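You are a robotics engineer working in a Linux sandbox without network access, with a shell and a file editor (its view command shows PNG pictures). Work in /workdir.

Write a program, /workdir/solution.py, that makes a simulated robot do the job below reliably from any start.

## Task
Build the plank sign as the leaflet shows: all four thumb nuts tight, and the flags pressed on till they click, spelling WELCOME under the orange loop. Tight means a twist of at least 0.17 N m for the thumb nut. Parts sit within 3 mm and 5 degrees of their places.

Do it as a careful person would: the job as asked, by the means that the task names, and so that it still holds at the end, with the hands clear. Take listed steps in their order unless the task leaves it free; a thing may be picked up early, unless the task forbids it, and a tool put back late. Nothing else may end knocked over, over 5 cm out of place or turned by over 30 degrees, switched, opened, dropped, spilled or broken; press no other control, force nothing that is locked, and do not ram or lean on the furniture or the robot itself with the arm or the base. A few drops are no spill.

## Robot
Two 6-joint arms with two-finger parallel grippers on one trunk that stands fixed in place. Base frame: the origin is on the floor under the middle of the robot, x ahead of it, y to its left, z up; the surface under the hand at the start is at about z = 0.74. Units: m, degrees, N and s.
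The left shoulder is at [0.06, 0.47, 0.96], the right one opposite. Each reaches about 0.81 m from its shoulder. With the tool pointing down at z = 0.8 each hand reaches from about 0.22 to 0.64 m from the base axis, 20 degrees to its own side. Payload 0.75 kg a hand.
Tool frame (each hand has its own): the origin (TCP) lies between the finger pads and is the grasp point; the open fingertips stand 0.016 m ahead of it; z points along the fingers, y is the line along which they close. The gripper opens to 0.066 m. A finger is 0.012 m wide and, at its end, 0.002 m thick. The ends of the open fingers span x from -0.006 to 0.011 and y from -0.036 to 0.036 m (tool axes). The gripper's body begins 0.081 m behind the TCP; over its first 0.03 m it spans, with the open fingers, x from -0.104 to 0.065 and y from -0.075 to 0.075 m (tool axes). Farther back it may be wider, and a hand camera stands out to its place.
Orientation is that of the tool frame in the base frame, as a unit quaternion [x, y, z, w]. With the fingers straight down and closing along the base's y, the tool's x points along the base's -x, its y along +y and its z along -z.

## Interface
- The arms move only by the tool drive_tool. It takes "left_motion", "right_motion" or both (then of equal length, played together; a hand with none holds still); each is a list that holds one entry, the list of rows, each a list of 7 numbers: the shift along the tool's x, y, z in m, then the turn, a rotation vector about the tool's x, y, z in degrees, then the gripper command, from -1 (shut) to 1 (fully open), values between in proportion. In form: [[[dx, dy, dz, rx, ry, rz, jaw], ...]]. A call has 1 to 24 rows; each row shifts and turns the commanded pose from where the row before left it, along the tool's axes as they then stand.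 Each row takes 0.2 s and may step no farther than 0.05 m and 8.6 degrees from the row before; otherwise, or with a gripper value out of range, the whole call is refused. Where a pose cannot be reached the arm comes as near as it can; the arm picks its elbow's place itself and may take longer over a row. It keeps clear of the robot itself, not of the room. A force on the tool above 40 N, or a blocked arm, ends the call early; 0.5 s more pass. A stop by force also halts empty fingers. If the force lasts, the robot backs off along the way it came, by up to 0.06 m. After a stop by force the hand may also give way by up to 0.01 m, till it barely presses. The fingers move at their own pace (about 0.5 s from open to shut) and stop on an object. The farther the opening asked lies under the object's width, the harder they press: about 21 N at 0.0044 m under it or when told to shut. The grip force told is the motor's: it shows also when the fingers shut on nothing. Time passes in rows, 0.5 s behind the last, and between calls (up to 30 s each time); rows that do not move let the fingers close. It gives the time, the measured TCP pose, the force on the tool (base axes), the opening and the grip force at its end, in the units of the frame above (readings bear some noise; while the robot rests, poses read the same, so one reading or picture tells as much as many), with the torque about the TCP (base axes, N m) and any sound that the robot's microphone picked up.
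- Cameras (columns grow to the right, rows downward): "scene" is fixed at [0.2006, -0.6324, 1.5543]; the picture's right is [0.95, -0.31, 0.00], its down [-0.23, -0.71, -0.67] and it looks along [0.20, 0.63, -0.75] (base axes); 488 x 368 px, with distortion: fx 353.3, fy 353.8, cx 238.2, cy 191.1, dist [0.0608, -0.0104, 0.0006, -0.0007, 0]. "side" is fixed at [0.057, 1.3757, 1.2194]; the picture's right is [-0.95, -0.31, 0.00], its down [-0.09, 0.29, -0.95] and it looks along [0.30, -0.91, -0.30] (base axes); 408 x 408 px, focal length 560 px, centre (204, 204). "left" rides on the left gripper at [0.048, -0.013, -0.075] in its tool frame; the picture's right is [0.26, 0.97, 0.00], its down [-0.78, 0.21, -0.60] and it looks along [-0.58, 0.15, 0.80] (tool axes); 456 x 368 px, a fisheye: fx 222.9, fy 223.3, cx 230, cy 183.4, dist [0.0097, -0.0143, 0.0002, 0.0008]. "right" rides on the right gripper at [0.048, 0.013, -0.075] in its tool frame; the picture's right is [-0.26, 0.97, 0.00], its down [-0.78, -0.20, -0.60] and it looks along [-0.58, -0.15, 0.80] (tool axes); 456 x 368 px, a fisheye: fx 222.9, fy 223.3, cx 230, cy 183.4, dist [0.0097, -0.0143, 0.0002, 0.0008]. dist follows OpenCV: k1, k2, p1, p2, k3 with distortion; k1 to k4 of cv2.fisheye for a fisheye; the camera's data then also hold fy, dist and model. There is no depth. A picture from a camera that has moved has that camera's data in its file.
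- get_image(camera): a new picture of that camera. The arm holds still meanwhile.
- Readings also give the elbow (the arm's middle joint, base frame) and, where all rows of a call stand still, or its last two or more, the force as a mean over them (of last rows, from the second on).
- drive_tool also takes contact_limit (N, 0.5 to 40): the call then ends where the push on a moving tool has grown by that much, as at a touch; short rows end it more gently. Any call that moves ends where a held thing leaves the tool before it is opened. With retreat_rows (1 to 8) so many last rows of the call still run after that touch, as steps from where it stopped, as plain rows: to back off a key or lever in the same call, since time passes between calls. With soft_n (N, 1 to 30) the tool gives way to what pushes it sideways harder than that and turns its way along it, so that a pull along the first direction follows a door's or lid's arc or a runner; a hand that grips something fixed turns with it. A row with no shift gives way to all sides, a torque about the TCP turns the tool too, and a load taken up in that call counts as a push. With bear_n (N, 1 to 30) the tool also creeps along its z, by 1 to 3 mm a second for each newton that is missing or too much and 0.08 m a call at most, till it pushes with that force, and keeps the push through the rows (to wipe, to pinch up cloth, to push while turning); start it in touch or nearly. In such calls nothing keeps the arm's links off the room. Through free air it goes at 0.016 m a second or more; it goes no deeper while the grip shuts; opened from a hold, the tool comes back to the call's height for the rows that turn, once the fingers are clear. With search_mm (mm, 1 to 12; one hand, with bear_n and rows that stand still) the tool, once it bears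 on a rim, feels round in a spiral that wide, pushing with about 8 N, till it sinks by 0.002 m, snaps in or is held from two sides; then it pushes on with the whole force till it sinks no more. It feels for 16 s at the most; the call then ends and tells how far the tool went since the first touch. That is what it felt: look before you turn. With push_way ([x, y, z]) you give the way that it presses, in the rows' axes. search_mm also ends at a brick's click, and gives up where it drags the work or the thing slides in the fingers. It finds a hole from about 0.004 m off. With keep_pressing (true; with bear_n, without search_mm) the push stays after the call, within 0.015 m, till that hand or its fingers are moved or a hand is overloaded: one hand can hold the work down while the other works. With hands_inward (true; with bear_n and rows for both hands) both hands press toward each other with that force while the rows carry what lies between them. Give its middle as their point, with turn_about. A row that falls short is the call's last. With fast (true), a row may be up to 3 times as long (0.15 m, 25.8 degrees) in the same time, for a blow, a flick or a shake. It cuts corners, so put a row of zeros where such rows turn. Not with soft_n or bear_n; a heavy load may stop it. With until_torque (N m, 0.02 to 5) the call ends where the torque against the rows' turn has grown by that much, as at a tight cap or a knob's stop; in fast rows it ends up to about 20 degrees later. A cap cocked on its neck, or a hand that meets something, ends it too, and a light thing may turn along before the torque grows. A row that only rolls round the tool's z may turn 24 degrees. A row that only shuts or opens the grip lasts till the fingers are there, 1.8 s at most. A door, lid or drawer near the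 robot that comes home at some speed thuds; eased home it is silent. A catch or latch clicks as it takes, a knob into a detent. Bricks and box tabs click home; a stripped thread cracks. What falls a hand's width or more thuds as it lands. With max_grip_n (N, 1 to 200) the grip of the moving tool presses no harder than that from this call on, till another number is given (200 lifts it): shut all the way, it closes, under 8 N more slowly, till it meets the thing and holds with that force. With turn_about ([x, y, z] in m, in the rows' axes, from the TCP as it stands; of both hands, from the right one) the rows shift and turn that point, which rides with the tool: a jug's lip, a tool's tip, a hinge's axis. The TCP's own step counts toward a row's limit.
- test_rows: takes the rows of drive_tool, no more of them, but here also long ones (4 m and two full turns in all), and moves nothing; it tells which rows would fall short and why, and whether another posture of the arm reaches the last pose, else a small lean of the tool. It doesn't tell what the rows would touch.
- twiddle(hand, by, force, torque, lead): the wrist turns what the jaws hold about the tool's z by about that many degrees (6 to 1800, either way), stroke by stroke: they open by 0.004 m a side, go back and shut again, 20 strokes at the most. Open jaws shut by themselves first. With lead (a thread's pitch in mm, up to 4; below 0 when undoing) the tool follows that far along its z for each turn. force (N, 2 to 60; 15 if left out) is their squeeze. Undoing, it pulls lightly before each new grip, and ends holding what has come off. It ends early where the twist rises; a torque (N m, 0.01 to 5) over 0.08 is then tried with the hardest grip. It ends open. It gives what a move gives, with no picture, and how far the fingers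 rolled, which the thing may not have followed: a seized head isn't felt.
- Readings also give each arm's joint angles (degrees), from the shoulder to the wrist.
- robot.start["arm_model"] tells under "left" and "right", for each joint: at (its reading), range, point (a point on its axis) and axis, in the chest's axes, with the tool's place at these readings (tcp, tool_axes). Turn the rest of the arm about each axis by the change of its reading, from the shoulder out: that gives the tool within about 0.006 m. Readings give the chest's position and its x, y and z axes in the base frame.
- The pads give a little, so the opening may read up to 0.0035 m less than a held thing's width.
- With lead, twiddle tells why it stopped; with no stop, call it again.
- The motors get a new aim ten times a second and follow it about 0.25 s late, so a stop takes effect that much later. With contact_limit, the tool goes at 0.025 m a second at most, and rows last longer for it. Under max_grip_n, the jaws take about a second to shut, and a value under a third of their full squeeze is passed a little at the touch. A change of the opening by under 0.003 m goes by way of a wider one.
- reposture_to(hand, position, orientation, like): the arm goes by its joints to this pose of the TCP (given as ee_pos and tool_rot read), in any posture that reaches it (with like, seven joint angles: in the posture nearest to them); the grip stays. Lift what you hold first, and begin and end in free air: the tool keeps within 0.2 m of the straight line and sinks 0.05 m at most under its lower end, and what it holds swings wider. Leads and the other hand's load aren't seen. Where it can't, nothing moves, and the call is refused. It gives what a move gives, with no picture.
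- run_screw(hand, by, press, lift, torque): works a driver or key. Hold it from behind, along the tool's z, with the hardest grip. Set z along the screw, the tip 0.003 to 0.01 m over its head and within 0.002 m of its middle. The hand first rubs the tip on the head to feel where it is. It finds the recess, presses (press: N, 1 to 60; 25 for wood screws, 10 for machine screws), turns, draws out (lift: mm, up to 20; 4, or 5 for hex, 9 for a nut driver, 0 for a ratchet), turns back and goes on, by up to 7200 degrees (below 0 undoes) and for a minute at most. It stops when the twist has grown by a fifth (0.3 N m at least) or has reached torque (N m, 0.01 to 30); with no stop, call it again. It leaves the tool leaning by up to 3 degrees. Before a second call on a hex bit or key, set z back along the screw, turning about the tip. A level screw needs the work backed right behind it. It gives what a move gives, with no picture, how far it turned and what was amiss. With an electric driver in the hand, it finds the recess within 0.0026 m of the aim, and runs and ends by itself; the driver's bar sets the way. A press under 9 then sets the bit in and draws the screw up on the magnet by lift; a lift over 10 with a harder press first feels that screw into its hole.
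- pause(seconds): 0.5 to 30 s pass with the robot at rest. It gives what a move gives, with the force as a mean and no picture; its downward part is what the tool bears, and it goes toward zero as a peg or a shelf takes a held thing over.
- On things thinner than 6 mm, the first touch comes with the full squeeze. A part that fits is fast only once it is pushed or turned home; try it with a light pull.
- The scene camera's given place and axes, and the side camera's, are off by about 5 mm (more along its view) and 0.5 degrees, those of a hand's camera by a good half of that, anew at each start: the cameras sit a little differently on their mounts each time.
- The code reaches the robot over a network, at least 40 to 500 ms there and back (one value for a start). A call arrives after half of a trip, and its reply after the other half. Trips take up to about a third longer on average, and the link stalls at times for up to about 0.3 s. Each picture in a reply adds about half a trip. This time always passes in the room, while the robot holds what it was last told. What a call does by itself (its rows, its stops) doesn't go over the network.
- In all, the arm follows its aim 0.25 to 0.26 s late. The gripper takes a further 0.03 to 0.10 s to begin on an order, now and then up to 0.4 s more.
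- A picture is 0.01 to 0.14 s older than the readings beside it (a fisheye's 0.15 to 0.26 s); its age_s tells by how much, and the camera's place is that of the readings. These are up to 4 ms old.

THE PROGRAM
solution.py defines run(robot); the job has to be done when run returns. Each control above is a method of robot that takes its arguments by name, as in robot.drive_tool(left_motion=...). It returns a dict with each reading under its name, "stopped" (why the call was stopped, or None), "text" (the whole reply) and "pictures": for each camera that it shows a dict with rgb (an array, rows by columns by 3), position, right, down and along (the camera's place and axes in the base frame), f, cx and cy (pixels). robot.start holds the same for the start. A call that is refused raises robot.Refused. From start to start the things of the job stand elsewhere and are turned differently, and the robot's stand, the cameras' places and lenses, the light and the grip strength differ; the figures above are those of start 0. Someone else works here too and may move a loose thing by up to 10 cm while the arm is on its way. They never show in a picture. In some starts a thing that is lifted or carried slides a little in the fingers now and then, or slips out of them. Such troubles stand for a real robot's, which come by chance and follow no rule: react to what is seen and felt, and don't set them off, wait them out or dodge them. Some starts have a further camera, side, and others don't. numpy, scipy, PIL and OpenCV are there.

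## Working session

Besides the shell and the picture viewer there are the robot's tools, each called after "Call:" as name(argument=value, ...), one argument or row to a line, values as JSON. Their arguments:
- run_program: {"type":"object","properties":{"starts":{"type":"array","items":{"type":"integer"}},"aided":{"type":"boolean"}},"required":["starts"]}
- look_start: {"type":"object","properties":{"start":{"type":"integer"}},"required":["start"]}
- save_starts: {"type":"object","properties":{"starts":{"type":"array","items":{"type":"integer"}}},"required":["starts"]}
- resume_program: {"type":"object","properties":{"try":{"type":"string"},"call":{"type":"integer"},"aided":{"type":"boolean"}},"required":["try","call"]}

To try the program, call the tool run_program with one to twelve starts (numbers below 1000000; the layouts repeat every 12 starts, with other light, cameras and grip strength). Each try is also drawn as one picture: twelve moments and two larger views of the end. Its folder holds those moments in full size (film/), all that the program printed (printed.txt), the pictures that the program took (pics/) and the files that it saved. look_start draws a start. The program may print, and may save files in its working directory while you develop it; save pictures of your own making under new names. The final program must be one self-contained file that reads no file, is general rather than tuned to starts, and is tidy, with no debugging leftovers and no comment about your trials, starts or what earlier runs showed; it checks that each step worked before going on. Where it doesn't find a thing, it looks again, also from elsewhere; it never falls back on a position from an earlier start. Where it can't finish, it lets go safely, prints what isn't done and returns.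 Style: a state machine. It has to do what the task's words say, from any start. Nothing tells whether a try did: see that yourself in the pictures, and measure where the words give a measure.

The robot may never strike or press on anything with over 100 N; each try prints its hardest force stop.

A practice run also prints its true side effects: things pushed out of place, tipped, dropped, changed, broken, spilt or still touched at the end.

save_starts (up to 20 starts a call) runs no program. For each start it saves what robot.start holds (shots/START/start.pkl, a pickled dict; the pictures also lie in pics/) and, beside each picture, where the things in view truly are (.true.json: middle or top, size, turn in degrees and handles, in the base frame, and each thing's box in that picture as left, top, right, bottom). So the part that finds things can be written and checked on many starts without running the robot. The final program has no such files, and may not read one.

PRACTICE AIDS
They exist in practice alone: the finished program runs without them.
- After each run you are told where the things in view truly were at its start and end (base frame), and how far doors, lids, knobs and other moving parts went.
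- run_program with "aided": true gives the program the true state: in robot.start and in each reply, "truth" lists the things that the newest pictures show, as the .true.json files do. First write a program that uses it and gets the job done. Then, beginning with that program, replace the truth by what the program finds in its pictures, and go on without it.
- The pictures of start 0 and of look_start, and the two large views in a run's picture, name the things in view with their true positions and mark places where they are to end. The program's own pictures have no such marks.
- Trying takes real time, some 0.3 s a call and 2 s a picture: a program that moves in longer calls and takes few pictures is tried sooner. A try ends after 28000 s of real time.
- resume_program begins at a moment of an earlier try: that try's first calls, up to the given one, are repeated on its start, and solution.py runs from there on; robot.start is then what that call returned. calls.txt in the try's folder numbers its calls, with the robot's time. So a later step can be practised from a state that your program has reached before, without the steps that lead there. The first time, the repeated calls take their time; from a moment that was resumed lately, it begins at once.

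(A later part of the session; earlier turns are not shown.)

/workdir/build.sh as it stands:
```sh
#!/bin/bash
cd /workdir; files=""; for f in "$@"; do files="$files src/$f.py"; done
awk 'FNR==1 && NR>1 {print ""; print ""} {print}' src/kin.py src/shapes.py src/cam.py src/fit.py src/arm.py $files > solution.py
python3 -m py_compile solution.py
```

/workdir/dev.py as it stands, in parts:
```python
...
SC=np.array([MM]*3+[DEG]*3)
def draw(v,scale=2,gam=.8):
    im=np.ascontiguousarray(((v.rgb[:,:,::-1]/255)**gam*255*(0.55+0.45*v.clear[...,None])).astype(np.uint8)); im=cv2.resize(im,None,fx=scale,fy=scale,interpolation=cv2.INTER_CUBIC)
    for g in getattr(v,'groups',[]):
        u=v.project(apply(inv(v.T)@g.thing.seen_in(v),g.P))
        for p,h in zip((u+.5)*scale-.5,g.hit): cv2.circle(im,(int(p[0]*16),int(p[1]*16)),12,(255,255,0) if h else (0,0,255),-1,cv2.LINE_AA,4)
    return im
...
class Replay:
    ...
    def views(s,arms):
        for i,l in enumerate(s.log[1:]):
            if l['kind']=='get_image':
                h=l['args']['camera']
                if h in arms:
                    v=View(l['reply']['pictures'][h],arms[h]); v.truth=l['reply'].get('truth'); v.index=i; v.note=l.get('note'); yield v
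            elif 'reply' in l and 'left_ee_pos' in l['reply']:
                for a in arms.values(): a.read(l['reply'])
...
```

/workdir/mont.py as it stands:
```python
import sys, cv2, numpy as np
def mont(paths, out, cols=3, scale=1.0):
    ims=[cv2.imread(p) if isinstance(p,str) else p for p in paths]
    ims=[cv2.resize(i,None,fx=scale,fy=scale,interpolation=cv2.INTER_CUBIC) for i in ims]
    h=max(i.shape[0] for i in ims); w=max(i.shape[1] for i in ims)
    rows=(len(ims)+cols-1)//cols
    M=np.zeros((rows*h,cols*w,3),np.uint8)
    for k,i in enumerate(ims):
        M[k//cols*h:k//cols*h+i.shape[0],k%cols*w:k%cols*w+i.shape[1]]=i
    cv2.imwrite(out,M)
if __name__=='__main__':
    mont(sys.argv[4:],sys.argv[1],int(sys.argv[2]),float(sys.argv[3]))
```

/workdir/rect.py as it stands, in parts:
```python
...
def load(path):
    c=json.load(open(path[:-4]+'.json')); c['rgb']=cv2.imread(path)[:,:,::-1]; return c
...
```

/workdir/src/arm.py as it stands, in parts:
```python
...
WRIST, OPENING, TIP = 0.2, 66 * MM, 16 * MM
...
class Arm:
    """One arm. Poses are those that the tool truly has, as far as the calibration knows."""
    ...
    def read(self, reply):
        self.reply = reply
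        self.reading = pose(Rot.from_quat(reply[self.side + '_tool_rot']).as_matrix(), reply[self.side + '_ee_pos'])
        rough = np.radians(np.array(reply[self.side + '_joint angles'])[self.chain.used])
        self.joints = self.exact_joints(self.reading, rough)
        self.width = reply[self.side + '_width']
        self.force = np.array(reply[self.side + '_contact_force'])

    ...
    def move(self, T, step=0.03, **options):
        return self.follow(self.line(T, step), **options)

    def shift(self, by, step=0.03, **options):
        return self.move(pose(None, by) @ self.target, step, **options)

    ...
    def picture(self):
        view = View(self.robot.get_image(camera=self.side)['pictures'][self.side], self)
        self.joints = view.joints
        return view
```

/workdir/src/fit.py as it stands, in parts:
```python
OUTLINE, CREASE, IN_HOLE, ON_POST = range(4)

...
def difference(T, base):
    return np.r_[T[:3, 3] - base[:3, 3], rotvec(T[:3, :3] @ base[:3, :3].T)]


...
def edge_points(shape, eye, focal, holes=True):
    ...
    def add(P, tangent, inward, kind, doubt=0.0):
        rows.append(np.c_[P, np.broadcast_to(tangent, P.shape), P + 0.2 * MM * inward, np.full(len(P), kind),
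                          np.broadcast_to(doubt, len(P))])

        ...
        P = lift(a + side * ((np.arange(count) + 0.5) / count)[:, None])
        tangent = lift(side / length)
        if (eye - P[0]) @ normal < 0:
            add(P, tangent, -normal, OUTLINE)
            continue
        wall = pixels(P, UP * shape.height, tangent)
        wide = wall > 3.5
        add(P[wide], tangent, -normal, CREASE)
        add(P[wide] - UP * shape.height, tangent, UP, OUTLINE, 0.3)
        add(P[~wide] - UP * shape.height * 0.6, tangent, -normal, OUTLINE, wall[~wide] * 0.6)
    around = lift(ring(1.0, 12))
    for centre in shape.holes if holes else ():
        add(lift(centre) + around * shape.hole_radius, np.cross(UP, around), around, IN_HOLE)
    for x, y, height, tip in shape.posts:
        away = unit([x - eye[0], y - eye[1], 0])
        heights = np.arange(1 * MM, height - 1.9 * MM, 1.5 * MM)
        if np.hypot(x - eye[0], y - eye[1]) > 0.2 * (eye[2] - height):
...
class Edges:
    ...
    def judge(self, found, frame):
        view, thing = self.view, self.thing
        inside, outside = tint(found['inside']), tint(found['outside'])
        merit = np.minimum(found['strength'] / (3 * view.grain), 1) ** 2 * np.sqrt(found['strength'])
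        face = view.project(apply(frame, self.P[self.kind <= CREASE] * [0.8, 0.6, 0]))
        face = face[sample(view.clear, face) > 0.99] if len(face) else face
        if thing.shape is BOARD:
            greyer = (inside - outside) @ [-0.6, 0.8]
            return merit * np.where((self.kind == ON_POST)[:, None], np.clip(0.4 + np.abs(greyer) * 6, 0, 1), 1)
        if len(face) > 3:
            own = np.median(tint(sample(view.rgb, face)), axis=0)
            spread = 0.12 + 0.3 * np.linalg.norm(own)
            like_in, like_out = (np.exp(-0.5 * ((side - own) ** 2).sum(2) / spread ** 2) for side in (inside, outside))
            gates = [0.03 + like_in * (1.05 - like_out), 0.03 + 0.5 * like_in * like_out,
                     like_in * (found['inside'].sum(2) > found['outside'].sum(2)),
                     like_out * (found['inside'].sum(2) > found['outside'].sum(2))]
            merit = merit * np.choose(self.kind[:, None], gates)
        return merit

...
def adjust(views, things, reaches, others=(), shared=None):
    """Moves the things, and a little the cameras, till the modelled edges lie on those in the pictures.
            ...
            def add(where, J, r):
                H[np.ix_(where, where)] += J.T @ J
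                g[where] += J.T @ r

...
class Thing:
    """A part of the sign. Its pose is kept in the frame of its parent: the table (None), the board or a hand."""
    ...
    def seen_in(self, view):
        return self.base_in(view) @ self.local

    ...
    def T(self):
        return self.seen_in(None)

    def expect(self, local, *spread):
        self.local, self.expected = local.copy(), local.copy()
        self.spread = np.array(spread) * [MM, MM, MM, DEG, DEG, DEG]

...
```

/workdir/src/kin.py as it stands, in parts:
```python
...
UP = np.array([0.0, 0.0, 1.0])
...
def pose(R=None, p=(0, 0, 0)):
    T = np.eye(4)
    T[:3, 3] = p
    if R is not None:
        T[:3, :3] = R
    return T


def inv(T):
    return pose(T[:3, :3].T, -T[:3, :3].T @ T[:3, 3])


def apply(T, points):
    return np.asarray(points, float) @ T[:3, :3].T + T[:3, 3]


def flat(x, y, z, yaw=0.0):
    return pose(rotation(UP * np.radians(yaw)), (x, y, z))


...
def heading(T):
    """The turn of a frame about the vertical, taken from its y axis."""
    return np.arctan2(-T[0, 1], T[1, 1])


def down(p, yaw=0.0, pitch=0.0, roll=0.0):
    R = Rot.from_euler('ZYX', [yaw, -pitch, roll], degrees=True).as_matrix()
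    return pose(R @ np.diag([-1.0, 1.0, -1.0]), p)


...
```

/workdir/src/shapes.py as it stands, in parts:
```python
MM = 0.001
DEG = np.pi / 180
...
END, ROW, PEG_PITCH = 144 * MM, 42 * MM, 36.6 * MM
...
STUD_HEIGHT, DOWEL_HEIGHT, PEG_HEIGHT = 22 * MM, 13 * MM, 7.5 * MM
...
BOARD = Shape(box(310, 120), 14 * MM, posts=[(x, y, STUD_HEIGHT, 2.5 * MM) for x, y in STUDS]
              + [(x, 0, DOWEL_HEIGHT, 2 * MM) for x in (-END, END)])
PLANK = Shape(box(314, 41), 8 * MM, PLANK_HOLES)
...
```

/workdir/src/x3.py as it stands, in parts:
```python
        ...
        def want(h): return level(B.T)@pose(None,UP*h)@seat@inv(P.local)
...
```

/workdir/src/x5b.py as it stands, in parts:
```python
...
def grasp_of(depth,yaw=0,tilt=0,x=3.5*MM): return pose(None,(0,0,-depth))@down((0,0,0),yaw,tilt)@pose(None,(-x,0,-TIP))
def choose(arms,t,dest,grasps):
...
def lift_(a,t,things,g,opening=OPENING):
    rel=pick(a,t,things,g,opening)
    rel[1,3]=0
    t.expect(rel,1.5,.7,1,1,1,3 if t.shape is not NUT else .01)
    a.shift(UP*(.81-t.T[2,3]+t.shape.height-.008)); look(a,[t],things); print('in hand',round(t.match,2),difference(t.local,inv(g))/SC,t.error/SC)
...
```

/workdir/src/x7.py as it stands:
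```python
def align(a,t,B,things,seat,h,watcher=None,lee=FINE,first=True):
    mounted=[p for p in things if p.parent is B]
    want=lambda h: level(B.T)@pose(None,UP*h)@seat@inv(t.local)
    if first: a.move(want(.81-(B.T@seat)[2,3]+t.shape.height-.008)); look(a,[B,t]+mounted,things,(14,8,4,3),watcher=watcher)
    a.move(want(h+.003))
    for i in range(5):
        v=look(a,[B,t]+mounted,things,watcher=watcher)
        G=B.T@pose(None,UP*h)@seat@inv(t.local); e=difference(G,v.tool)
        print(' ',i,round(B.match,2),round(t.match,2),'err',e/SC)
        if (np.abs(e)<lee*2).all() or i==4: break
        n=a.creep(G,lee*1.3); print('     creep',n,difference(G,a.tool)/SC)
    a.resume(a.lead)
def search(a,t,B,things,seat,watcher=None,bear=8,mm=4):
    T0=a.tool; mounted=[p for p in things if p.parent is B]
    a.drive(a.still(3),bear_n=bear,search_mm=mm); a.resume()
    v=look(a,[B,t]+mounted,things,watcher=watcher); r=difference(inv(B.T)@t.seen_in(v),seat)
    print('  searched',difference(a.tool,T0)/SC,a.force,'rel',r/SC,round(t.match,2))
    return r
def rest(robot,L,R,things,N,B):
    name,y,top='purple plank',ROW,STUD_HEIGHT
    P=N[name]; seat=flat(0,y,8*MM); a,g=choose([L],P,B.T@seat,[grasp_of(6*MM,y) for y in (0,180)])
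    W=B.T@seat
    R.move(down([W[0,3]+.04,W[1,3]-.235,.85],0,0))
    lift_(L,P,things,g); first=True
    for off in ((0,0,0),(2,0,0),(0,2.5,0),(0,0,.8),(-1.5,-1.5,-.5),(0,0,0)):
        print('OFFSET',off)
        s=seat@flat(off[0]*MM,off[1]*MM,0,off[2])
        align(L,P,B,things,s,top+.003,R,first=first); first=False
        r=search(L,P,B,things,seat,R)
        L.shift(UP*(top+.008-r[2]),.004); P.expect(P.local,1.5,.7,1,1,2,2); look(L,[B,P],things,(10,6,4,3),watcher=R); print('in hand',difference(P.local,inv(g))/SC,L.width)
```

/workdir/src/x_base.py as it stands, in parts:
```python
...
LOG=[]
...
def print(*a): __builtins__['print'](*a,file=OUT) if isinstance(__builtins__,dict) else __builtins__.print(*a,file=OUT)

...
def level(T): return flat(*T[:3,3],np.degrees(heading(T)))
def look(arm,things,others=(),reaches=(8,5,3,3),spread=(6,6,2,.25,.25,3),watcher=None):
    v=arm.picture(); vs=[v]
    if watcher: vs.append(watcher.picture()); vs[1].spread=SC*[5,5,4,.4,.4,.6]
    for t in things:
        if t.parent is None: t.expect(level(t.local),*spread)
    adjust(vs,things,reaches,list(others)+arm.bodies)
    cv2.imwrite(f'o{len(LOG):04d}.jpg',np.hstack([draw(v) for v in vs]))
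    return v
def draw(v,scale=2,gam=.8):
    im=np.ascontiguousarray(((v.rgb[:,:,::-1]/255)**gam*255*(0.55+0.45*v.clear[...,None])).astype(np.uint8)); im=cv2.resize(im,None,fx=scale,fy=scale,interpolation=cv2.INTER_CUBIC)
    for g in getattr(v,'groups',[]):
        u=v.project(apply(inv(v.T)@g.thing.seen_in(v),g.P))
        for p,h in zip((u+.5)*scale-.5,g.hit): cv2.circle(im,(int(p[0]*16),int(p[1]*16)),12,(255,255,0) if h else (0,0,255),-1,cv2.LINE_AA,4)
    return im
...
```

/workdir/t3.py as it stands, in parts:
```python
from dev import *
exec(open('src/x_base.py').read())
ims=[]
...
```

View /workdir/v/a.png

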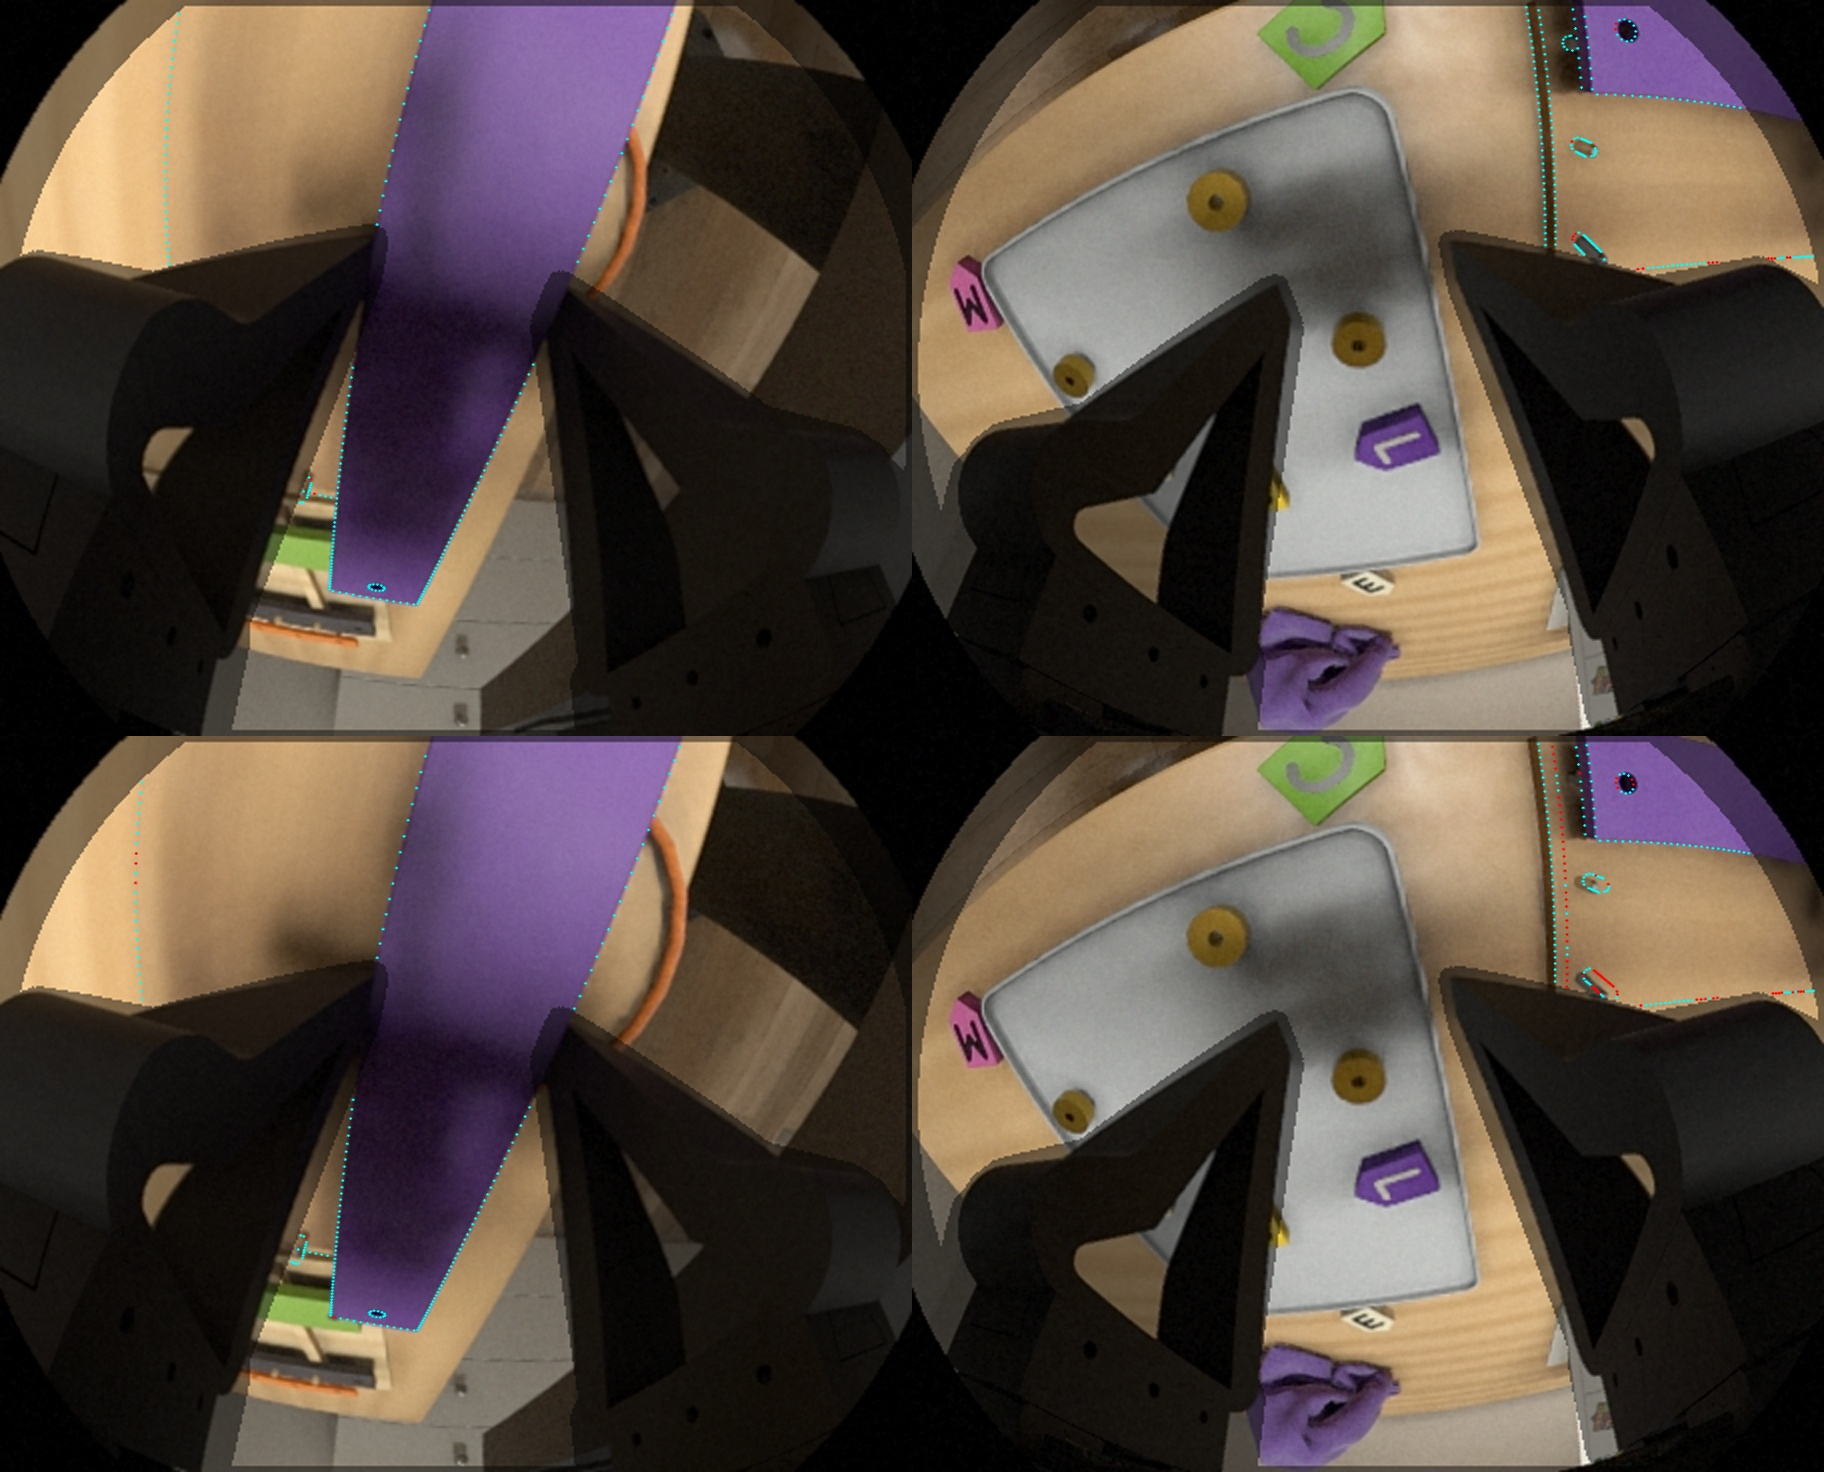

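```bash
cd /workdir; python3 - <<'E'
s=open('src/fit.py').read()
s=s.replace("OUTLINE, CREASE, IN_HOLE, ON_POST = range(4)","OUTLINE, FOOT, CREASE, IN_HOLE, ON_POST = range(5)")
s=s.replace("add(P[wide] - UP * shape.height, tangent, UP, OUTLINE, 0.3)","add(P[wide] - UP * shape.height, tangent, UP, FOOT, 0.3)")
s=s.replace("""        if thing.shape is BOARD:
            greyer = (inside - outside) @ [-0.6, 0.8]
            return merit * np.where((self.kind == ON_POST)[:, None], np.clip(0.4 + np.abs(greyer) * 6, 0, 1), 1)
""","""        brighter = found['inside'].sum(2) > found['outside'].sum(2)
        if thing.shape is BOARD:
            greyer = (inside - outside) @ [-0.6, 0.8]
            gates = [1, 1.05 - brighter, 0.05 + brighter, 1, np.clip(0.3 + greyer * 6, 0.05, 1)]
            return merit * np.choose(self.kind[:, None], gates)
""")
s=s.replace("""            gates = [0.03 + like_in * (1.05 - like_out), 0.03 + 0.5 * like_in * like_out,
                     like_in * (found['inside'].sum(2) > found['outside'].sum(2)),
                     like_out * (found['inside'].sum(2) > found['outside'].sum(2))]
""","""            outline = 0.03 + like_in * (1.05 - like_out)
            gates = [outline, outline, 0.03 + 0.5 * like_in * like_out, like_in * brighter, like_out * brighter]
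""")
open('src/fit.py','w').write(s)
E
cat > w1.py <<'E'
exec(open('dev.py').read())
rp=Replay('runs/014_start5/log.pkl'); arms={h:Arm(rp,h) for h in('left','right')}
txt=open('runs/014_start5/out.txt').read().split('\n')
import re
for l in txt[:4]:
    if ' mount ' in l:
        n=np.array([float(x) for x in re.findall(r'-?\d+\.\d*',l)]); a=arms[l.split()[0]]
        a.mount=pose(None,n[:3]*MM)@a.nominal_mount; a.errors=np.r_[n[3:9]*DEG,n[9:]*MM]
def level(T): return flat(*T[:3,3],np.degrees(heading(T)))
vs=[]
L,R=arms['left'],arms['right']
B=Thing('b',BOARD); B.expect(flat(.3393,.0669,.7555,85.66),3,3,2,.2,.2,.5)
P=Thing('p',PLANK); P.parent=L; g=pose(None,(0,0,-6*MM))@down((0,0,0),0,0)@pose(None,(-3.5*MM,0,-TIP)); P.expect(inv(g),1.5,.7,1,1,1,1)
prev=None; W=None; ims=[]
for v in rp.views(arms):
    if v.index<88 or v.index>132: continue
    if v.arm is L: prev=v; continue
    if W is None: v.spread=SC*[5,5,4,.4,.4,.6]; re_=(14,8,4,3)
    else: v.reckoned=W; v.spread=SC*[2,2,2,.2,.2,.2]; re_=(5,3,3)
    B.expect(level(B.local),2,2,1.5,.2,.2,.4)
    adjust([prev,v],[B,P],re_,L.bodies); W=v.tool
    rel=inv(B.T)@P.seen_in(prev)
    print(v.index,round(B.match,2),round(P.match,2),'B',B.T[:3,3]/MM,round(heading(B.T)/DEG,2),'W-B',(inv(B.T)@W)[:3,3]/MM,'hand',difference(P.local,inv(g))/SC,'ends',*[(apply(rel,[s*END,0,-.008])-[s*END,ROW,STUD_HEIGHT])/MM for s in(-1,1)])
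    ims.append(np.hstack([draw(prev),draw(v)]))
mont(ims[-3:-1],'v/a.png',1,1)
E
python3 w1.py
```

```text
93 0.92 0.99 B [339.23  72.44 754.2 ] 86.29 W-B [-228.11  -13.2    98.52] hand [-0.38  0.38  2.04  0.12  0.3   0.3 ] ends [-0.94  4.1  15.96] [-1.03 -1.93 19.82]
96 0.9 0.98 B [340.24  72.38 753.76] 85.74 W-B [-228.76  -13.3   100.89] hand [-0.6   0.37  1.94  0.24  1.22  0.32] ends [2.28 1.2  1.92] [ 2.26 -2.21  1.98]
101 0.93 0.98 B [340.5   72.94 753.47] 85.75 W-B [-228.51  -12.86  101.74] hand [-0.87  0.38  1.92  0.26  1.73  0.33] ends [3.76 0.16 2.16] [ 3.73 -1.87 -1.42]
108 0.88 0.98 B [341.06  73.17 752.86] 85.87 W-B [-228.31  -11.96  103.44] hand [-1.05  0.35  1.91  0.12  2.31  0.37] ends [6.25 0.46 3.11] [ 6.21 -1.77 -1.39]
114 0.93 0.98 B [341.08  72.87 753.25] 85.81 W-B [-228.15  -12.05  102.99] hand [-1.07  0.35  1.83  0.25  2.5   0.38] ends [4.63 3.28 3.49] [ 4.58  1.1  -1.2 ]
122 0.92 0.98 B [340.46  72.66 753.85] 85.73 W-B [-226.85  -13.25  100.82] hand [-1.01  0.37  1.83  0.42  2.48  0.39] ends [5.36 5.16 4.4 ] [5.32 0.37 2.95]
125 0.68 0.97 B [339.62  73.1  753.42] 85.76 W-B [-226.5   -14.16  100.82] hand [-0.78  0.33  0.08 -0.06  1.06  0.61] ends [  4.01   6.22 -20.03] [  3.99   4.44 -22.94]
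128 0.65 0.99 B [339.13  73.76 753.3 ] 85.61 W-B [-227.13  -15.66  101.15] hand [-1.34  0.35  0.33 -0.21  1.17  0.59] ends [5.17 6.56 4.64] [5.16 5.16 2.54]
131 0.6 1.0 B [336.79  72.94 755.06] 85.99 W-B [-226.72  -16.21   97.48] hand [-0.9   0.34  0.28 -0.23  1.59  0.62] ends [12.31  1.96  0.06] [12.3   0.22 -1.73]
```

```bash
cd /workdir; cat >> w1.py <<'E'
mont([cv2.resize(i[0:330,1400:1824],None,fx=1.4,fy=1.4,interpolation=cv2.INTER_CUBIC) for i in ims],'v/a.png',3,1)
for i,l in enumerate(rp.log):
    if 90<i<135 and l['kind']=='get_image': print(i-1,[(t['name'][:5],t['centre'],t['yaw'],t['tilt'],t['foot_top_z']) for t in l['reply']['truth'] if t['name'][:6] in('sign b','purple') and 'flag' not in t['name']])
E
python3 w1.py | tail -18 | awk 'NR%2==0'
```

```text
93 [('sign ', [0.319, 0.068, 0.758], 86.0, 0, [0.74, 0.776]), ('purpl', [0.296, 0.069, 0.799], 85.0, 2, [0.79, 0.807])]
96 [('sign ', [0.319, 0.068, 0.758], 86.0, 0, [0.74, 0.776]), ('purpl', [0.299, 0.073, 0.782], 85.0, 1, [0.776, 0.788])]
101 [('sign ', [0.319, 0.068, 0.758], 86.0, 0, [0.74, 0.776]), ('purpl', [0.3, 0.074, 0.78], 85.0, 0, [0.776, 0.784])]
108 [('sign ', [0.319, 0.068, 0.758], 86.0, 0, [0.74, 0.776]), ('purpl', [0.301, 0.076, 0.78], 86.0, 1, [0.776, 0.784])]
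114 [('sign ', [0.319, 0.068, 0.758], 86.0, 0, [0.74, 0.776]), ('purpl', [0.297, 0.075, 0.781], 85.0, 0, [0.776, 0.786])]
122 [('sign ', [0.319, 0.068, 0.758], 86.0, 0, [0.74, 0.776]), ('purpl', [0.296, 0.075, 0.784], 85.0, 1, [0.778, 0.789])]
125 [('sign ', [0.315, 0.073, 0.758], 86.0, 0, [0.74, 0.776]), ('purpl', [0.293, 0.075, 0.758], 85.0, 0, [0.754, 0.762])]
128 [('sign ', [0.314, 0.074, 0.758], 85.0, 0, [0.74, 0.776]), ('purpl', [0.292, 0.076, 0.783], 85.0, 0, [0.778, 0.788])]
131 [('sign ', [0.314, 0.074, 0.758], 85.0, 0, [0.74, 0.776]), ('purpl', [0.295, 0.083, 0.78], 86.0, 1, [0.776, 0.785])]
```

View /workdir/v/a.png

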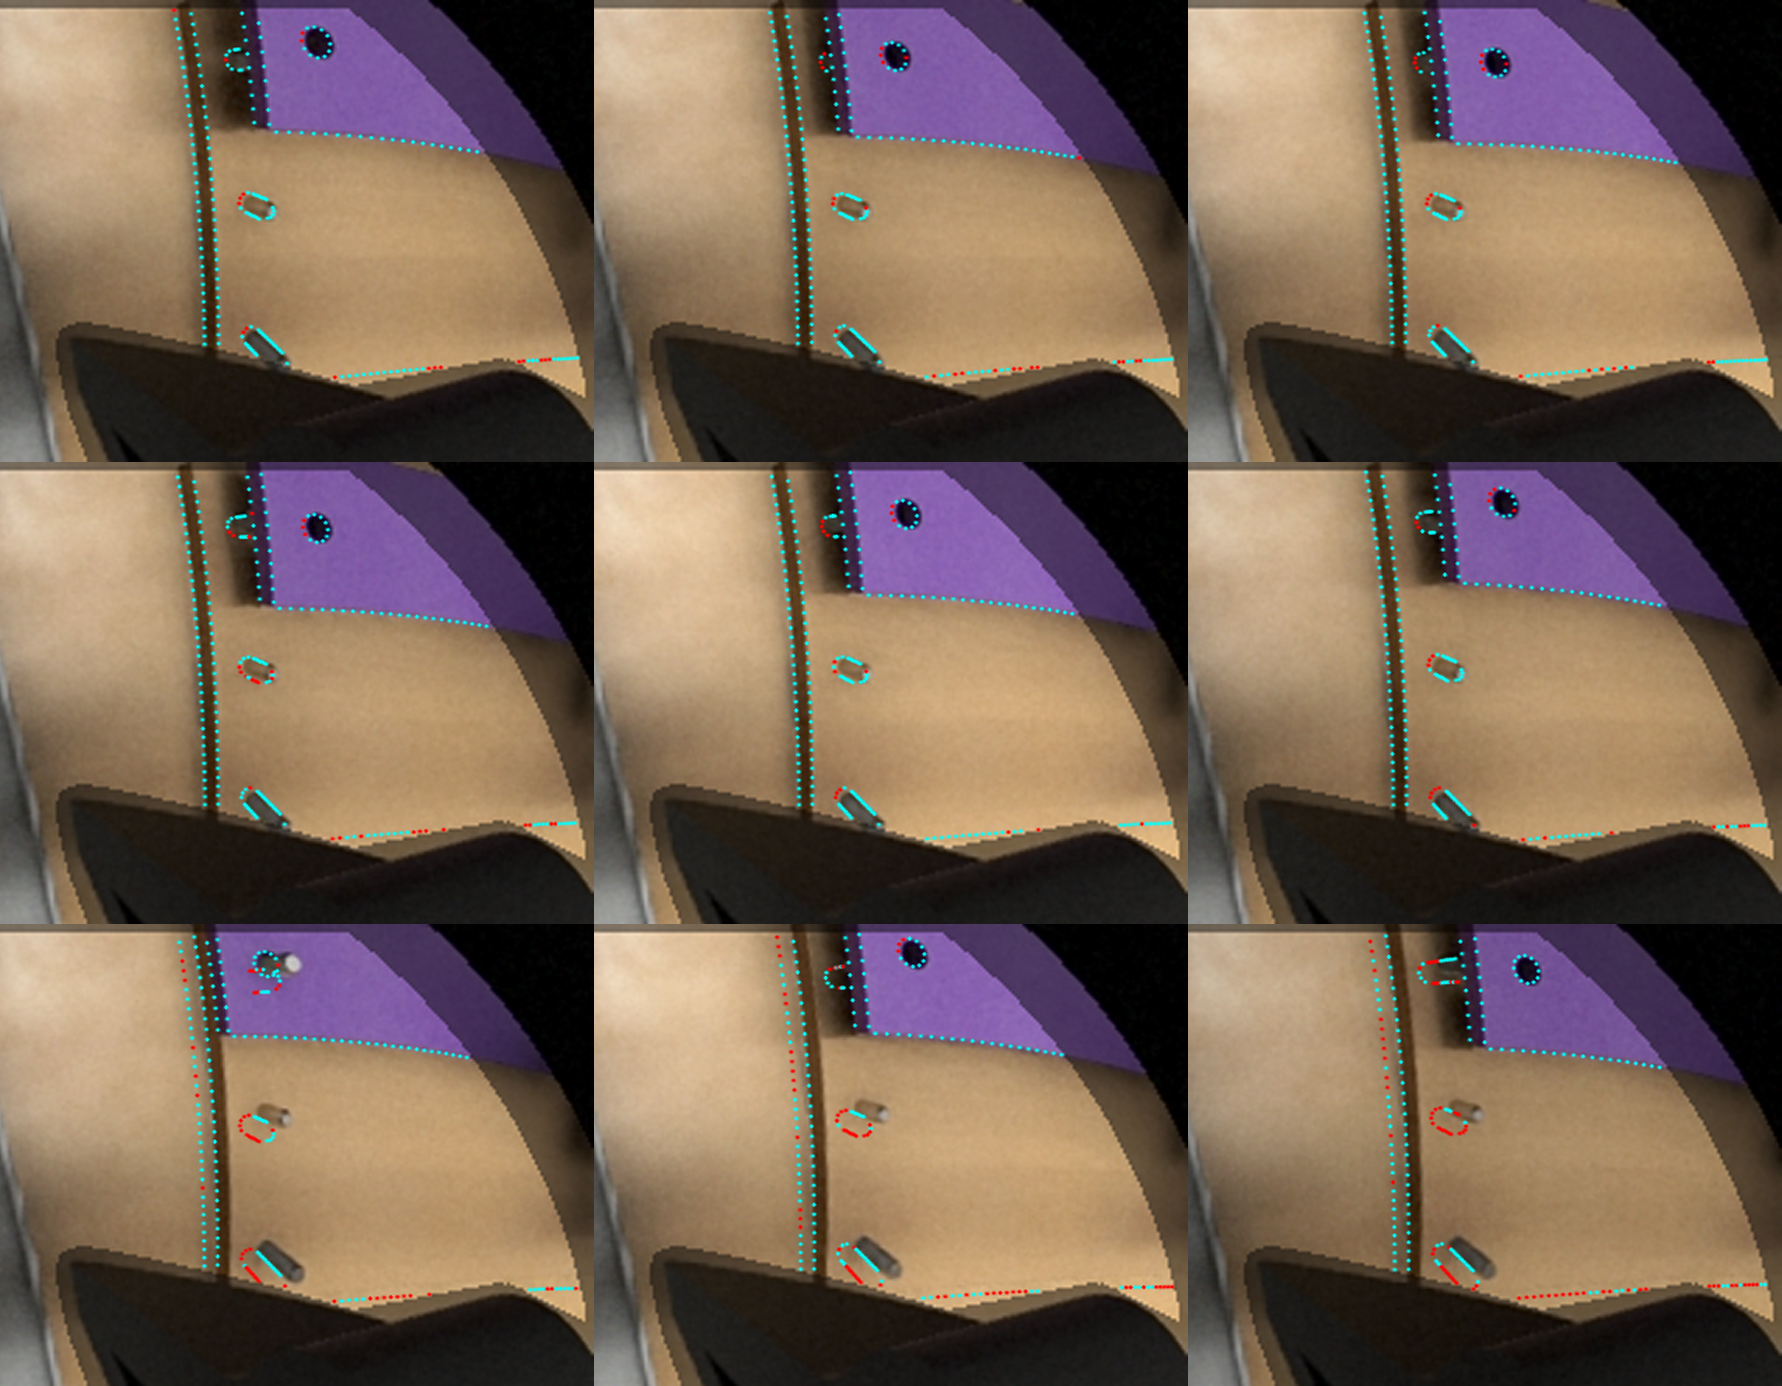

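```bash
cd /workdir; python3 - <<'E'
s=open('src/x_base.py').read()
a=s.index("def look("); b=s.index("def draw(")
s=s[:a]+'''def look(arm,things,others=(),reaches=(8,5,3,3),spread=(6,6,2,.25,.25,3),watcher=None):
    v=arm.picture(); vs=[v]
    if watcher:
        w=watcher.picture(); vs.append(w); old=getattr(watcher,'last',None)
        if old is not None and np.abs(old.joints-w.joints).max()<.05*DEG: w.reckoned=old.tool; w.spread=SC*[2,2,1.5,.2,.2,.2]
        else: w.spread=SC*[4,4,3,.4,.4,.5]
        watcher.last=w
    for t in things:
        if t.parent is None: t.expect(level(t.local),*spread)
    adjust(vs,things,reaches,list(others)+arm.bodies)
    cv2.imwrite(f'o{len(LOG):04d}.jpg',np.hstack([draw(v) for v in vs]))
    return v
'''+s[b:]
open('src/x_base.py','w').write(s)
s=open('src/x7.py').read()
s=s[:s.index("def rest(")]
s=s.replace("a.move(want(h+.003))","a.move(want(h+.002))").replace("print(' ',i,round(B.match,2),round(t.match,2),'err',e/SC)","print(' ',i,round(B.match,2),round(t.match,2),'err',e/SC); t.expected=t.local.copy()")
s+='''
def ends(B,t,v,seat):
    rel=inv(B.T)@t.seen_in(v)
    return [(apply(rel,[*h,0])-apply(seat,[*h,0]))/MM for h in (t.shape.holes or [(0,0)])]
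def tr(robot,name):
    return [(t['centre'],t['yaw'],t['tilt'],t['foot_top_z']) for t in robot.truth if t['name']==name]
def rest(robot,L,R,things,N,B):
    name,y,top='purple plank',ROW,STUD_HEIGHT
    P=N[name]; seat=flat(0,y,8*MM); a,g=choose([L],P,B.T@seat,[grasp_of(6*MM,y) for y in (0,180)])
    W=B.T@seat@pose(None,(-.235,0,0)); R.jaw=-.9
    R.move(down([W[0,3]+.015,W[1,3],.85],0,0))
    lift_(L,P,things,g); first=True
    for off in ((0,0,0),(0,0,0),(2,0,0),(0,2.5,0),(0,0,.8),(-1.5,-1.5,-.5),(0,0,0)):
        print('OFFSET',off)
        s=seat@flat(off[0]*MM,off[1]*MM,0,off[2])
        align(L,P,B,things,s,top+.005,R,first=first); first=False
        for d in (4,3,3,3):
            L.shift(-UP*d*MM,.0015); P.expect(P.local,.5,.3,1,.5,1.5,.5); v=look(L,[B,P],things,(10,6,4,3),watcher=R); e=ends(B,P,v,seat); print('  down',d,*e,L.force,round(B.match,2),round(P.match,2),tr(robot,name)[0][2:])
        h=(e[0][2]+e[1][2])/2*MM
        if max(e[0][2],e[1][2])>20: h=search(L,P,B,things,seat,R,5,3)[2]; print(tr(robot,name))
        L.shift(UP*(top+.012-h),.004); P.expect(P.local,1.5,.7,1,1,2,2); look(L,[B,P],things,(10,6,4,3),watcher=R); print('in hand',difference(P.local,inv(g))/SC,L.width)
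'''
open('src/x7.py','w').write(s)
E
./build.sh x_base x5b x6 x7
```

```text
(no output)
```

Call:
run_program(
  starts=[5],
  aided=true,
)

```text
start 5: the program ran to its end; ended at 447 s after 400 calls; force stops 0; side effects: we top is still touched; picture: runs/015_start5/film.png
truly, at the start (base frame, m): sign backing board middle [0.481, 0.051, 0.758], turned 43.0 degrees; purple plank middle [0.473, 0.361, 0.76], turned 5.0 degrees; black plank middle [0.475, 0.43, 0.764], turned 5.0 degrees; green plank middle [0.479, 0.293, 0.76], turned 5.0 degrees; end strap middle [0.386, 0.483, 0.758], turned -85.0 degrees; end strap middle [0.545, 0.499, 0.758], turned -85.0 degrees; thumb nut middle [0.375, -0.347, 0.75], turned -66.0 degrees; thumb nut middle [0.556, -0.319, 0.75], turned -139.0 degrees; thumb nut middle [0.317, -0.22, 0.75], turned -58.0 degrees; thumb nut middle [0.397, -0.184, 0.75], turned 9.0 degrees; orange letter flag middle [0.446, -0.464, 0.746], turned -48.0 degrees; cream letter flag middle [0.45, -0.341, 0.75], turned -168.0 degrees; purple letter flag middle [0.468, -0.185, 0.75], turned 10.0 degrees; green letter flag middle [0.264, -0.157, 0.746], turned -154.0 degrees; yellow letter flag middle [0.483, -0.277, 0.75], turned -93.0 degrees; pink letter flag middle [0.304, -0.395, 0.746], turned -104.0 degrees
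truly, at the end (base frame, m): sign backing board middle [0.318, 0.069, 0.758], turned 85.0 degrees; purple plank middle [0.296, 0.07, 0.79], turned 86.0 degrees; black plank middle [0.475, 0.43, 0.764], turned 5.0 degrees; green plank middle [0.479, 0.293, 0.76], turned 5.0 degrees; end strap middle [0.386, 0.483, 0.758], turned -85.0 degrees; end strap middle [0.545, 0.499, 0.758], turned -85.0 degrees; thumb nut middle [0.375, -0.347, 0.75], turned -66.0 degrees; thumb nut middle [0.556, -0.319, 0.75], turned -139.0 degrees; thumb nut middle [0.317, -0.22, 0.75], turned -58.0 degrees; thumb nut middle [0.397, -0.184, 0.75], turned 9.0 degrees; orange letter flag middle [0.446, -0.464, 0.746], turned -48.0 degrees; cream letter flag middle [0.45, -0.341, 0.75], turned -168.0 degrees; purple letter flag middle [0.468, -0.185, 0.75], turned 10.0 degrees; green letter flag middle [0.264, -0.157, 0.746], turned -154.0 degrees; yellow letter flag middle [0.483, -0.277, 0.75], turned -93.0 degrees; pink letter flag middle [0.304, -0.395, 0.746], turned -104.0 degrees
```

```bash
cd /workdir; cat runs/015_start5/out.txt | tail -n +26 | grep -v creep | cut -c1-230
```

```text
in hand 0.98 [-0.8   0.45  0.1   0.48  0.22  0.09] [0.73 0.05 0.17 0.68 0.1  0.03]
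OFFSET (0, 0, 0)
  0 0.93 0.98 err [-1.48 -4.08  2.69 -0.47  0.04  0.55]
  1 0.9 0.97 err [ 2.23  1.9  -0.73  0.14  0.14 -0.31]
  2 0.92 0.98 err [-0.65 -0.81  1.11 -0.2  -0.76  0.56]
  3 0.87 0.97 err [ 1.14  1.55  1.02 -0.14  0.42 -0.12]
  4 0.91 0.97 err [1.65 0.5  0.49 0.18 0.12 0.12]
  down 4 [-1.33  0.54 26.49] [-1.36 -2.08 23.36] [ 1.  -1.3  3.3] 0.85 0.98 (0, [0.784, 0.793])
  down 3 [-1.43  0.49 23.44] [-1.46 -1.65 20.25] [ 1.2 -2.4  3.4] 0.9 0.98 (0, [0.781, 0.79])
  down 3 [-1.66  0.54 19.46] [-1.68 -1.54 17.25] [ 1.2 -1.5  3.1] 0.86 0.99 (0, [0.777, 0.786])
  down 3 [-1.9   0.45 18.61] [-1.92 -1.62 15.58] [-0.5  1.9  6.7] 0.89 0.98 (0, [0.776, 0.784])
in hand [-3.23  0.37  3.32  0.42  0.87  0.3 ] 0.0396
OFFSET (0, 0, 0)
  0 0.89 0.97 err [-0.45  0.34 -4.65  0.95 -0.14  0.06]
  1 0.88 0.97 err [ 1.36  1.75 -0.34  0.1  -0.05 -0.15]
  2 0.91 0.97 err [ 0.17  0.64  1.92 -0.19 -0.23  0.32]
  3 0.89 0.98 err [ 0.45  0.73 -0.72 -0.02 -0.32 -0.03]
  4 0.9 0.98 err [-0.91 -0.58  1.08 -0.18 -0.23  0.29]
  down 4 [ 0.07  0.35 21.69] [ 0.06 -0.86 22.53] [ 1.  -2.9  3.7] 0.89 0.98 (1, [0.78, 0.792])
  down 3 [ 0.21  1.84 19.36] [ 0.21  2.08 20.44] [-0.9  0.6  4.1] 0.9 0.98 (1, [0.776, 0.789])
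  down 3 [-0.48  1.67 19.91] [-0.5   2.57 16.38] [-0.5  0.3  7.1] 0.93 0.98 (0, [0.776, 0.784])
  down 3 [-0.58  1.73 20.33] [-0.6   2.82 16.5 ] [-0.5  2.8 11. ] 0.87 0.98 (0, [0.776, 0.784])
  searched [-0.08  0.67 -1.34 -0.01 -0.16 -0.42] [-8.  12.7 12.9] rel [ 0.31  1.96 18.05 -0.37  0.78 -0.43] 0.98
[([0.293, 0.069, 0.78], 86.0, 1, [0.776, 0.784])]
in hand [-3.29  0.37  2.1   0.58  1.59  0.45] 0.0396
OFFSET (2, 0, 0)
  0 0.94 0.98 err [-2.23 -3.68  9.01  0.68 -0.88  0.12]
  1 0.9 0.98 err [ 0.59 -0.73  2.25 -0.06  0.06  0.48]
  2 0.9 0.97 err [ 1.14  1.99 -0.11  0.07  0.3  -0.23]
  3 0.92 0.98 err [-0.21  0.11  1.36  0.16 -0.2   0.33]
  4 0.92 0.98 err [ 0.78 -0.49  0.43 -0.11 -0.04 -0.22]
  down 4 [ 1.62  0.05 23.  ] [ 1.62  0.46 22.78] [ 0.7 -2.2  3.5] 0.89 0.97 (1, [0.781, 0.792])
  down 3 [ 1.98  0.63 20.4 ] [ 1.98  1.02 20.26] [ 1.1 -2.2  3.1] 0.88 0.98 (1, [0.778, 0.789])
  down 3 [ 1.59  0.82 19.14] [ 1.57  2.08 16.32] [-0.1 -0.3  4. ] 0.92 0.99 (0, [0.776, 0.784])
  down 3 [ 1.37  0.74 18.98] [ 1.35  2.36 16.38] [ 1.3 -1.9 11.1] 0.92 0.98 (0, [0.776, 0.784])
in hand [-3.08  0.36  2.12  0.67  3.54  0.4 ] 0.0396
OFFSET (0, 2.5, 0)
  0 0.9 0.98 err [ 0.04 -0.76 -0.76 -0.27 -0.25  0.18]
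  1 0.93 0.97 err [ 0.37  0.37 -0.42 -0.1  -0.17  0.27]
  2 0.94 0.97 err [ 1.61  1.05 -1.69  0.08 -0.06 -0.37]
  3 0.92 0.98 err [ 0.08  0.52  1.02 -0.22 -0.02  0.32]
  4 0.93 0.97 err [ 1.82  0.2   0.02  0.08  0.16 -0.33]
  down 4 [-1.25  3.58 25.68] [-1.27  6.16 24.84] [ 0.5 -0.9  4.4] 0.93 0.97 (0, [0.782, 0.793])
  down 3 [-1.42  3.59 22.78] [-1.44  6.52 22.35] [ 1.  -1.4  3.5] 0.92 0.98 (0, [0.779, 0.79])
  down 3 [-2.07  3.69 20.11] [-2.09  6.95 19.17] [ 0.8 -1.   4.2] 0.91 0.97 (0, [0.776, 0.786])
  down 3 [-2.3  3.7 20.7] [-2.34  7.63 17.55] [ 0.1  1.  10.7] 0.92 0.97 (0, [0.776, 0.784])
  searched [-0.65  0.44 -0.83 -0.23 -0.36 -0.03] [-6.2 10.2 11.4] rel [-1.98  6.25 19.17 -0.75  0.62  0.75] 0.97
[([0.289, 0.067, 0.78], 86.0, 1, [0.776, 0.784])]
in hand [-3.39  0.37  1.41  0.49  4.21  0.38] 0.0396
OFFSET (0, 0, 0.8)
  0 0.96 0.98 err [-0.43 -3.98  9.12  0.37 -1.05  0.59]
  1 0.95 0.97 err [ 1.55  1.38 -0.69  0.21  0.63 -0.07]
  2 0.92 0.97 err [ 0.6   0.71  0.5  -0.27  0.3   0.11]
  3 0.92 0.97 err [ 0.82 -0.01 -0.07 -0.12 -0.22  0.02]
  4 0.92 0.97 err [1.5  0.85 0.92 0.15 0.06 0.01]
  down 4 [-1.8   0.03 23.85] [-1.84  4.73 23.41] [-0.9  0.8  3.2] 0.91 0.98 (1, [0.78, 0.791])
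  down 3 [-2.38  0.32 20.86] [-2.42  5.31 20.72] [-0.7  1.   3.4] 0.88 0.98 (1, [0.777, 0.788])
  down 3 [-3.03  0.24 20.7 ] [-3.1   5.56 17.91] [-2.6  3.5  6. ] 0.92 0.98 (0, [0.776, 0.784])
  down 3 [-3.24  0.16 20.94] [-3.31  5.7  18.13] [-0.9 -0.2 12.1] 0.92 0.98 (0, [0.776, 0.784])
  searched [-1.39  1.64 -0.87 -0.94 -0.8  -0.25] [ 3.6 -5.6 11.5] rel [-1.56  3.96 19.12 -0.9   0.62  0.55] 0.99
[([0.291, 0.067, 0.78], 86.0, 1, [0.776, 0.784])]
in hand [-3.36  0.37  0.64  0.5   5.9   0.45] 0.0396
OFFSET (-1.5, -1.5, -0.5)
  0 0.98 0.97 err [ 6.46 -6.34  7.44  0.43 -1.4  -0.83]
  1 0.89 0.98 err [ 1.44  1.21  1.53  0.41  0.35 -0.09]
  2 0.92 0.98 err [ 0.57 -0.18  1.71  0.06 -0.14  0.12]
  3 0.89 0.97 err [ 1.33  1.09 -0.15  0.23 -0.09 -0.19]
  4 0.9 0.97 err [ 1.01  0.52  0.2   0.01 -0.12  0.11]
  down 4 [-3.49  1.4  23.25] [-3.5   0.28 22.48] [-1.   1.4  2.1] 0.87 0.98 (1, [0.777, 0.789])
  down 3 [-3.94  1.73 23.18] [-3.96  1.3  20.09] [-1.7  0.8  3.8] 0.9 0.97 (0, [0.776, 0.786])
  down 3 [-3.97  1.9  23.04] [-4.    1.23 19.03] [-2.6  2.2  7.8] 0.88 0.97 (0, [0.776, 0.784])
  down 3 [-4.3   1.64 23.25] [-4.33  1.33 19.08] [ 0.5 -2.4 14.3] 0.91 0.97 (0, [0.776, 0.784])
  searched [-0.29 -0.41 -0.58 -0.69 -0.5   0.28] [ 1.7 -6.5  8.6] rel [-4.62  1.41 20.91 -0.48  0.77 -0.  ] 0.98
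[([0.295, 0.065, 0.78], 85.0, 0, [0.776, 0.784])]
in hand [-4.07  0.33  0.32 -0.02  8.12  0.62] 0.0396
OFFSET (0, 0, 0)
  0 0.94 0.98 err [-0.64 -6.14  5.25  0.9  -1.1   0.06]
  1 0.92 0.97 err [-1.42 -0.25  2.55 -0.28  0.09  0.28]
  2 0.9 0.97 err [ 0.56  0.12  0.13 -0.03  0.08 -0.15]
  down 4 [ 0.32 -0.49 24.71] [ 0.32 -0.31 24.18] [-0.8  0.8  2.7] 0.9 0.98 (0, [0.781, 0.791])
  down 3 [ 0.31  0.12 20.27] [ 0.31  1.07 20.99] [-2.5  4.2  4.2] 0.86 0.98 (1, [0.776, 0.787])
  down 3 [ 0.84 -0.28 20.19] [ 0.83 -1.02 18.08] [-1.5  2.9  7. ] 0.89 0.97 (0, [0.776, 0.784])
  down 3 [-0.2  -0.21 19.  ] [-0.2  -0.01 17.92] [-1.1  2.9 10.6] 0.84 0.97 (0, [0.772, 0.78])
in hand [-3.54  0.34  0.44 -0.08 10.01  0.68] 0.0396
```

```bash
cd /workdir; python3 - <<'E'
import pickle
for run in ('014','015'):
    L=pickle.load(open(f'runs/{run}_start5/log.pkl','rb')); last=0
    for i,l in enumerate(L[1:],1):
        r=l['reply']
        if 'search_mm' in l['args']: print(run,i,l['args']['bear_n'],round(r['clock']-last,1),'|',r['stopped'],'|',[x for x in r['text'].split('\n') if not x.startswith(('left_','right_','clock','chest'))])
        last=r.get('clock',last)
E
```

```text
014 124 8 15.3 | stopped in row 3 (left hand): it sank and bears again, or is held from two sides; the commanded pose is now the measured one | ["left joints allow a turn about the tool's z of: [320.0, -30.0]", 'the left tool went since the first touch: [-0.0074, 0.0059, -0.0134]', 'stopped in row 3 (left hand): it sank and bears again, or is held from two sides; the commanded pose is now the measured one']
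014 165 8 19.3 | None | ["left joints allow a turn about the tool's z of: [320.0, -30.0]", 'the left tool went since the first touch: [0.001, -0.0005, -0.0022]']
014 205 8 18.9 | None | ["left joints allow a turn about the tool's z of: [310.0, -30.0]", 'the left tool went since the first touch: [0.0012, -0.0003, -0.0018]']
014 246 8 18.7 | None | ["left joints allow a turn about the tool's z of: [290.0, -60.0]", 'the left tool went since the first touch: [-0.0033, -0.0034, -0.002]']
014 293 8 18.9 | None | ["left joints allow a turn about the tool's z of: [260.0, -90.0]", 'the left tool went since the first touch: [0.0011, -0.0009, -0.0004]']
014 342 8 18.5 | None | ["left joints allow a turn about the tool's z of: [240.0, -100.0]", 'the left tool went since the first touch: [0.0034, -0.004, -0.0006]']
015 183 5 17.4 | None | ["left joints allow a turn about the tool's z of: [320.0, -30.0]", 'the left tool went since the first touch: [-0.0001, 0.0005, -0.0014]']
015 284 5 17.4 | None | ["left joints allow a turn about the tool's z of: [320.0, -20.0]", 'the left tool went since the first touch: [-0.0006, 0.0005, -0.0009]']
015 327 5 17.5 | None | ["left joints allow a turn about the tool's z of: [320.0, -20.0]", 'the left tool went since the first touch: [-0.0013, 0.0017, -0.0009]']
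015 365 5 17.5 | None | ["left joints allow a turn about the tool's z of: [320.0, -20.0]", 'the left tool went since the first touch: [-0.0003, -0.0002, -0.0006]']
```

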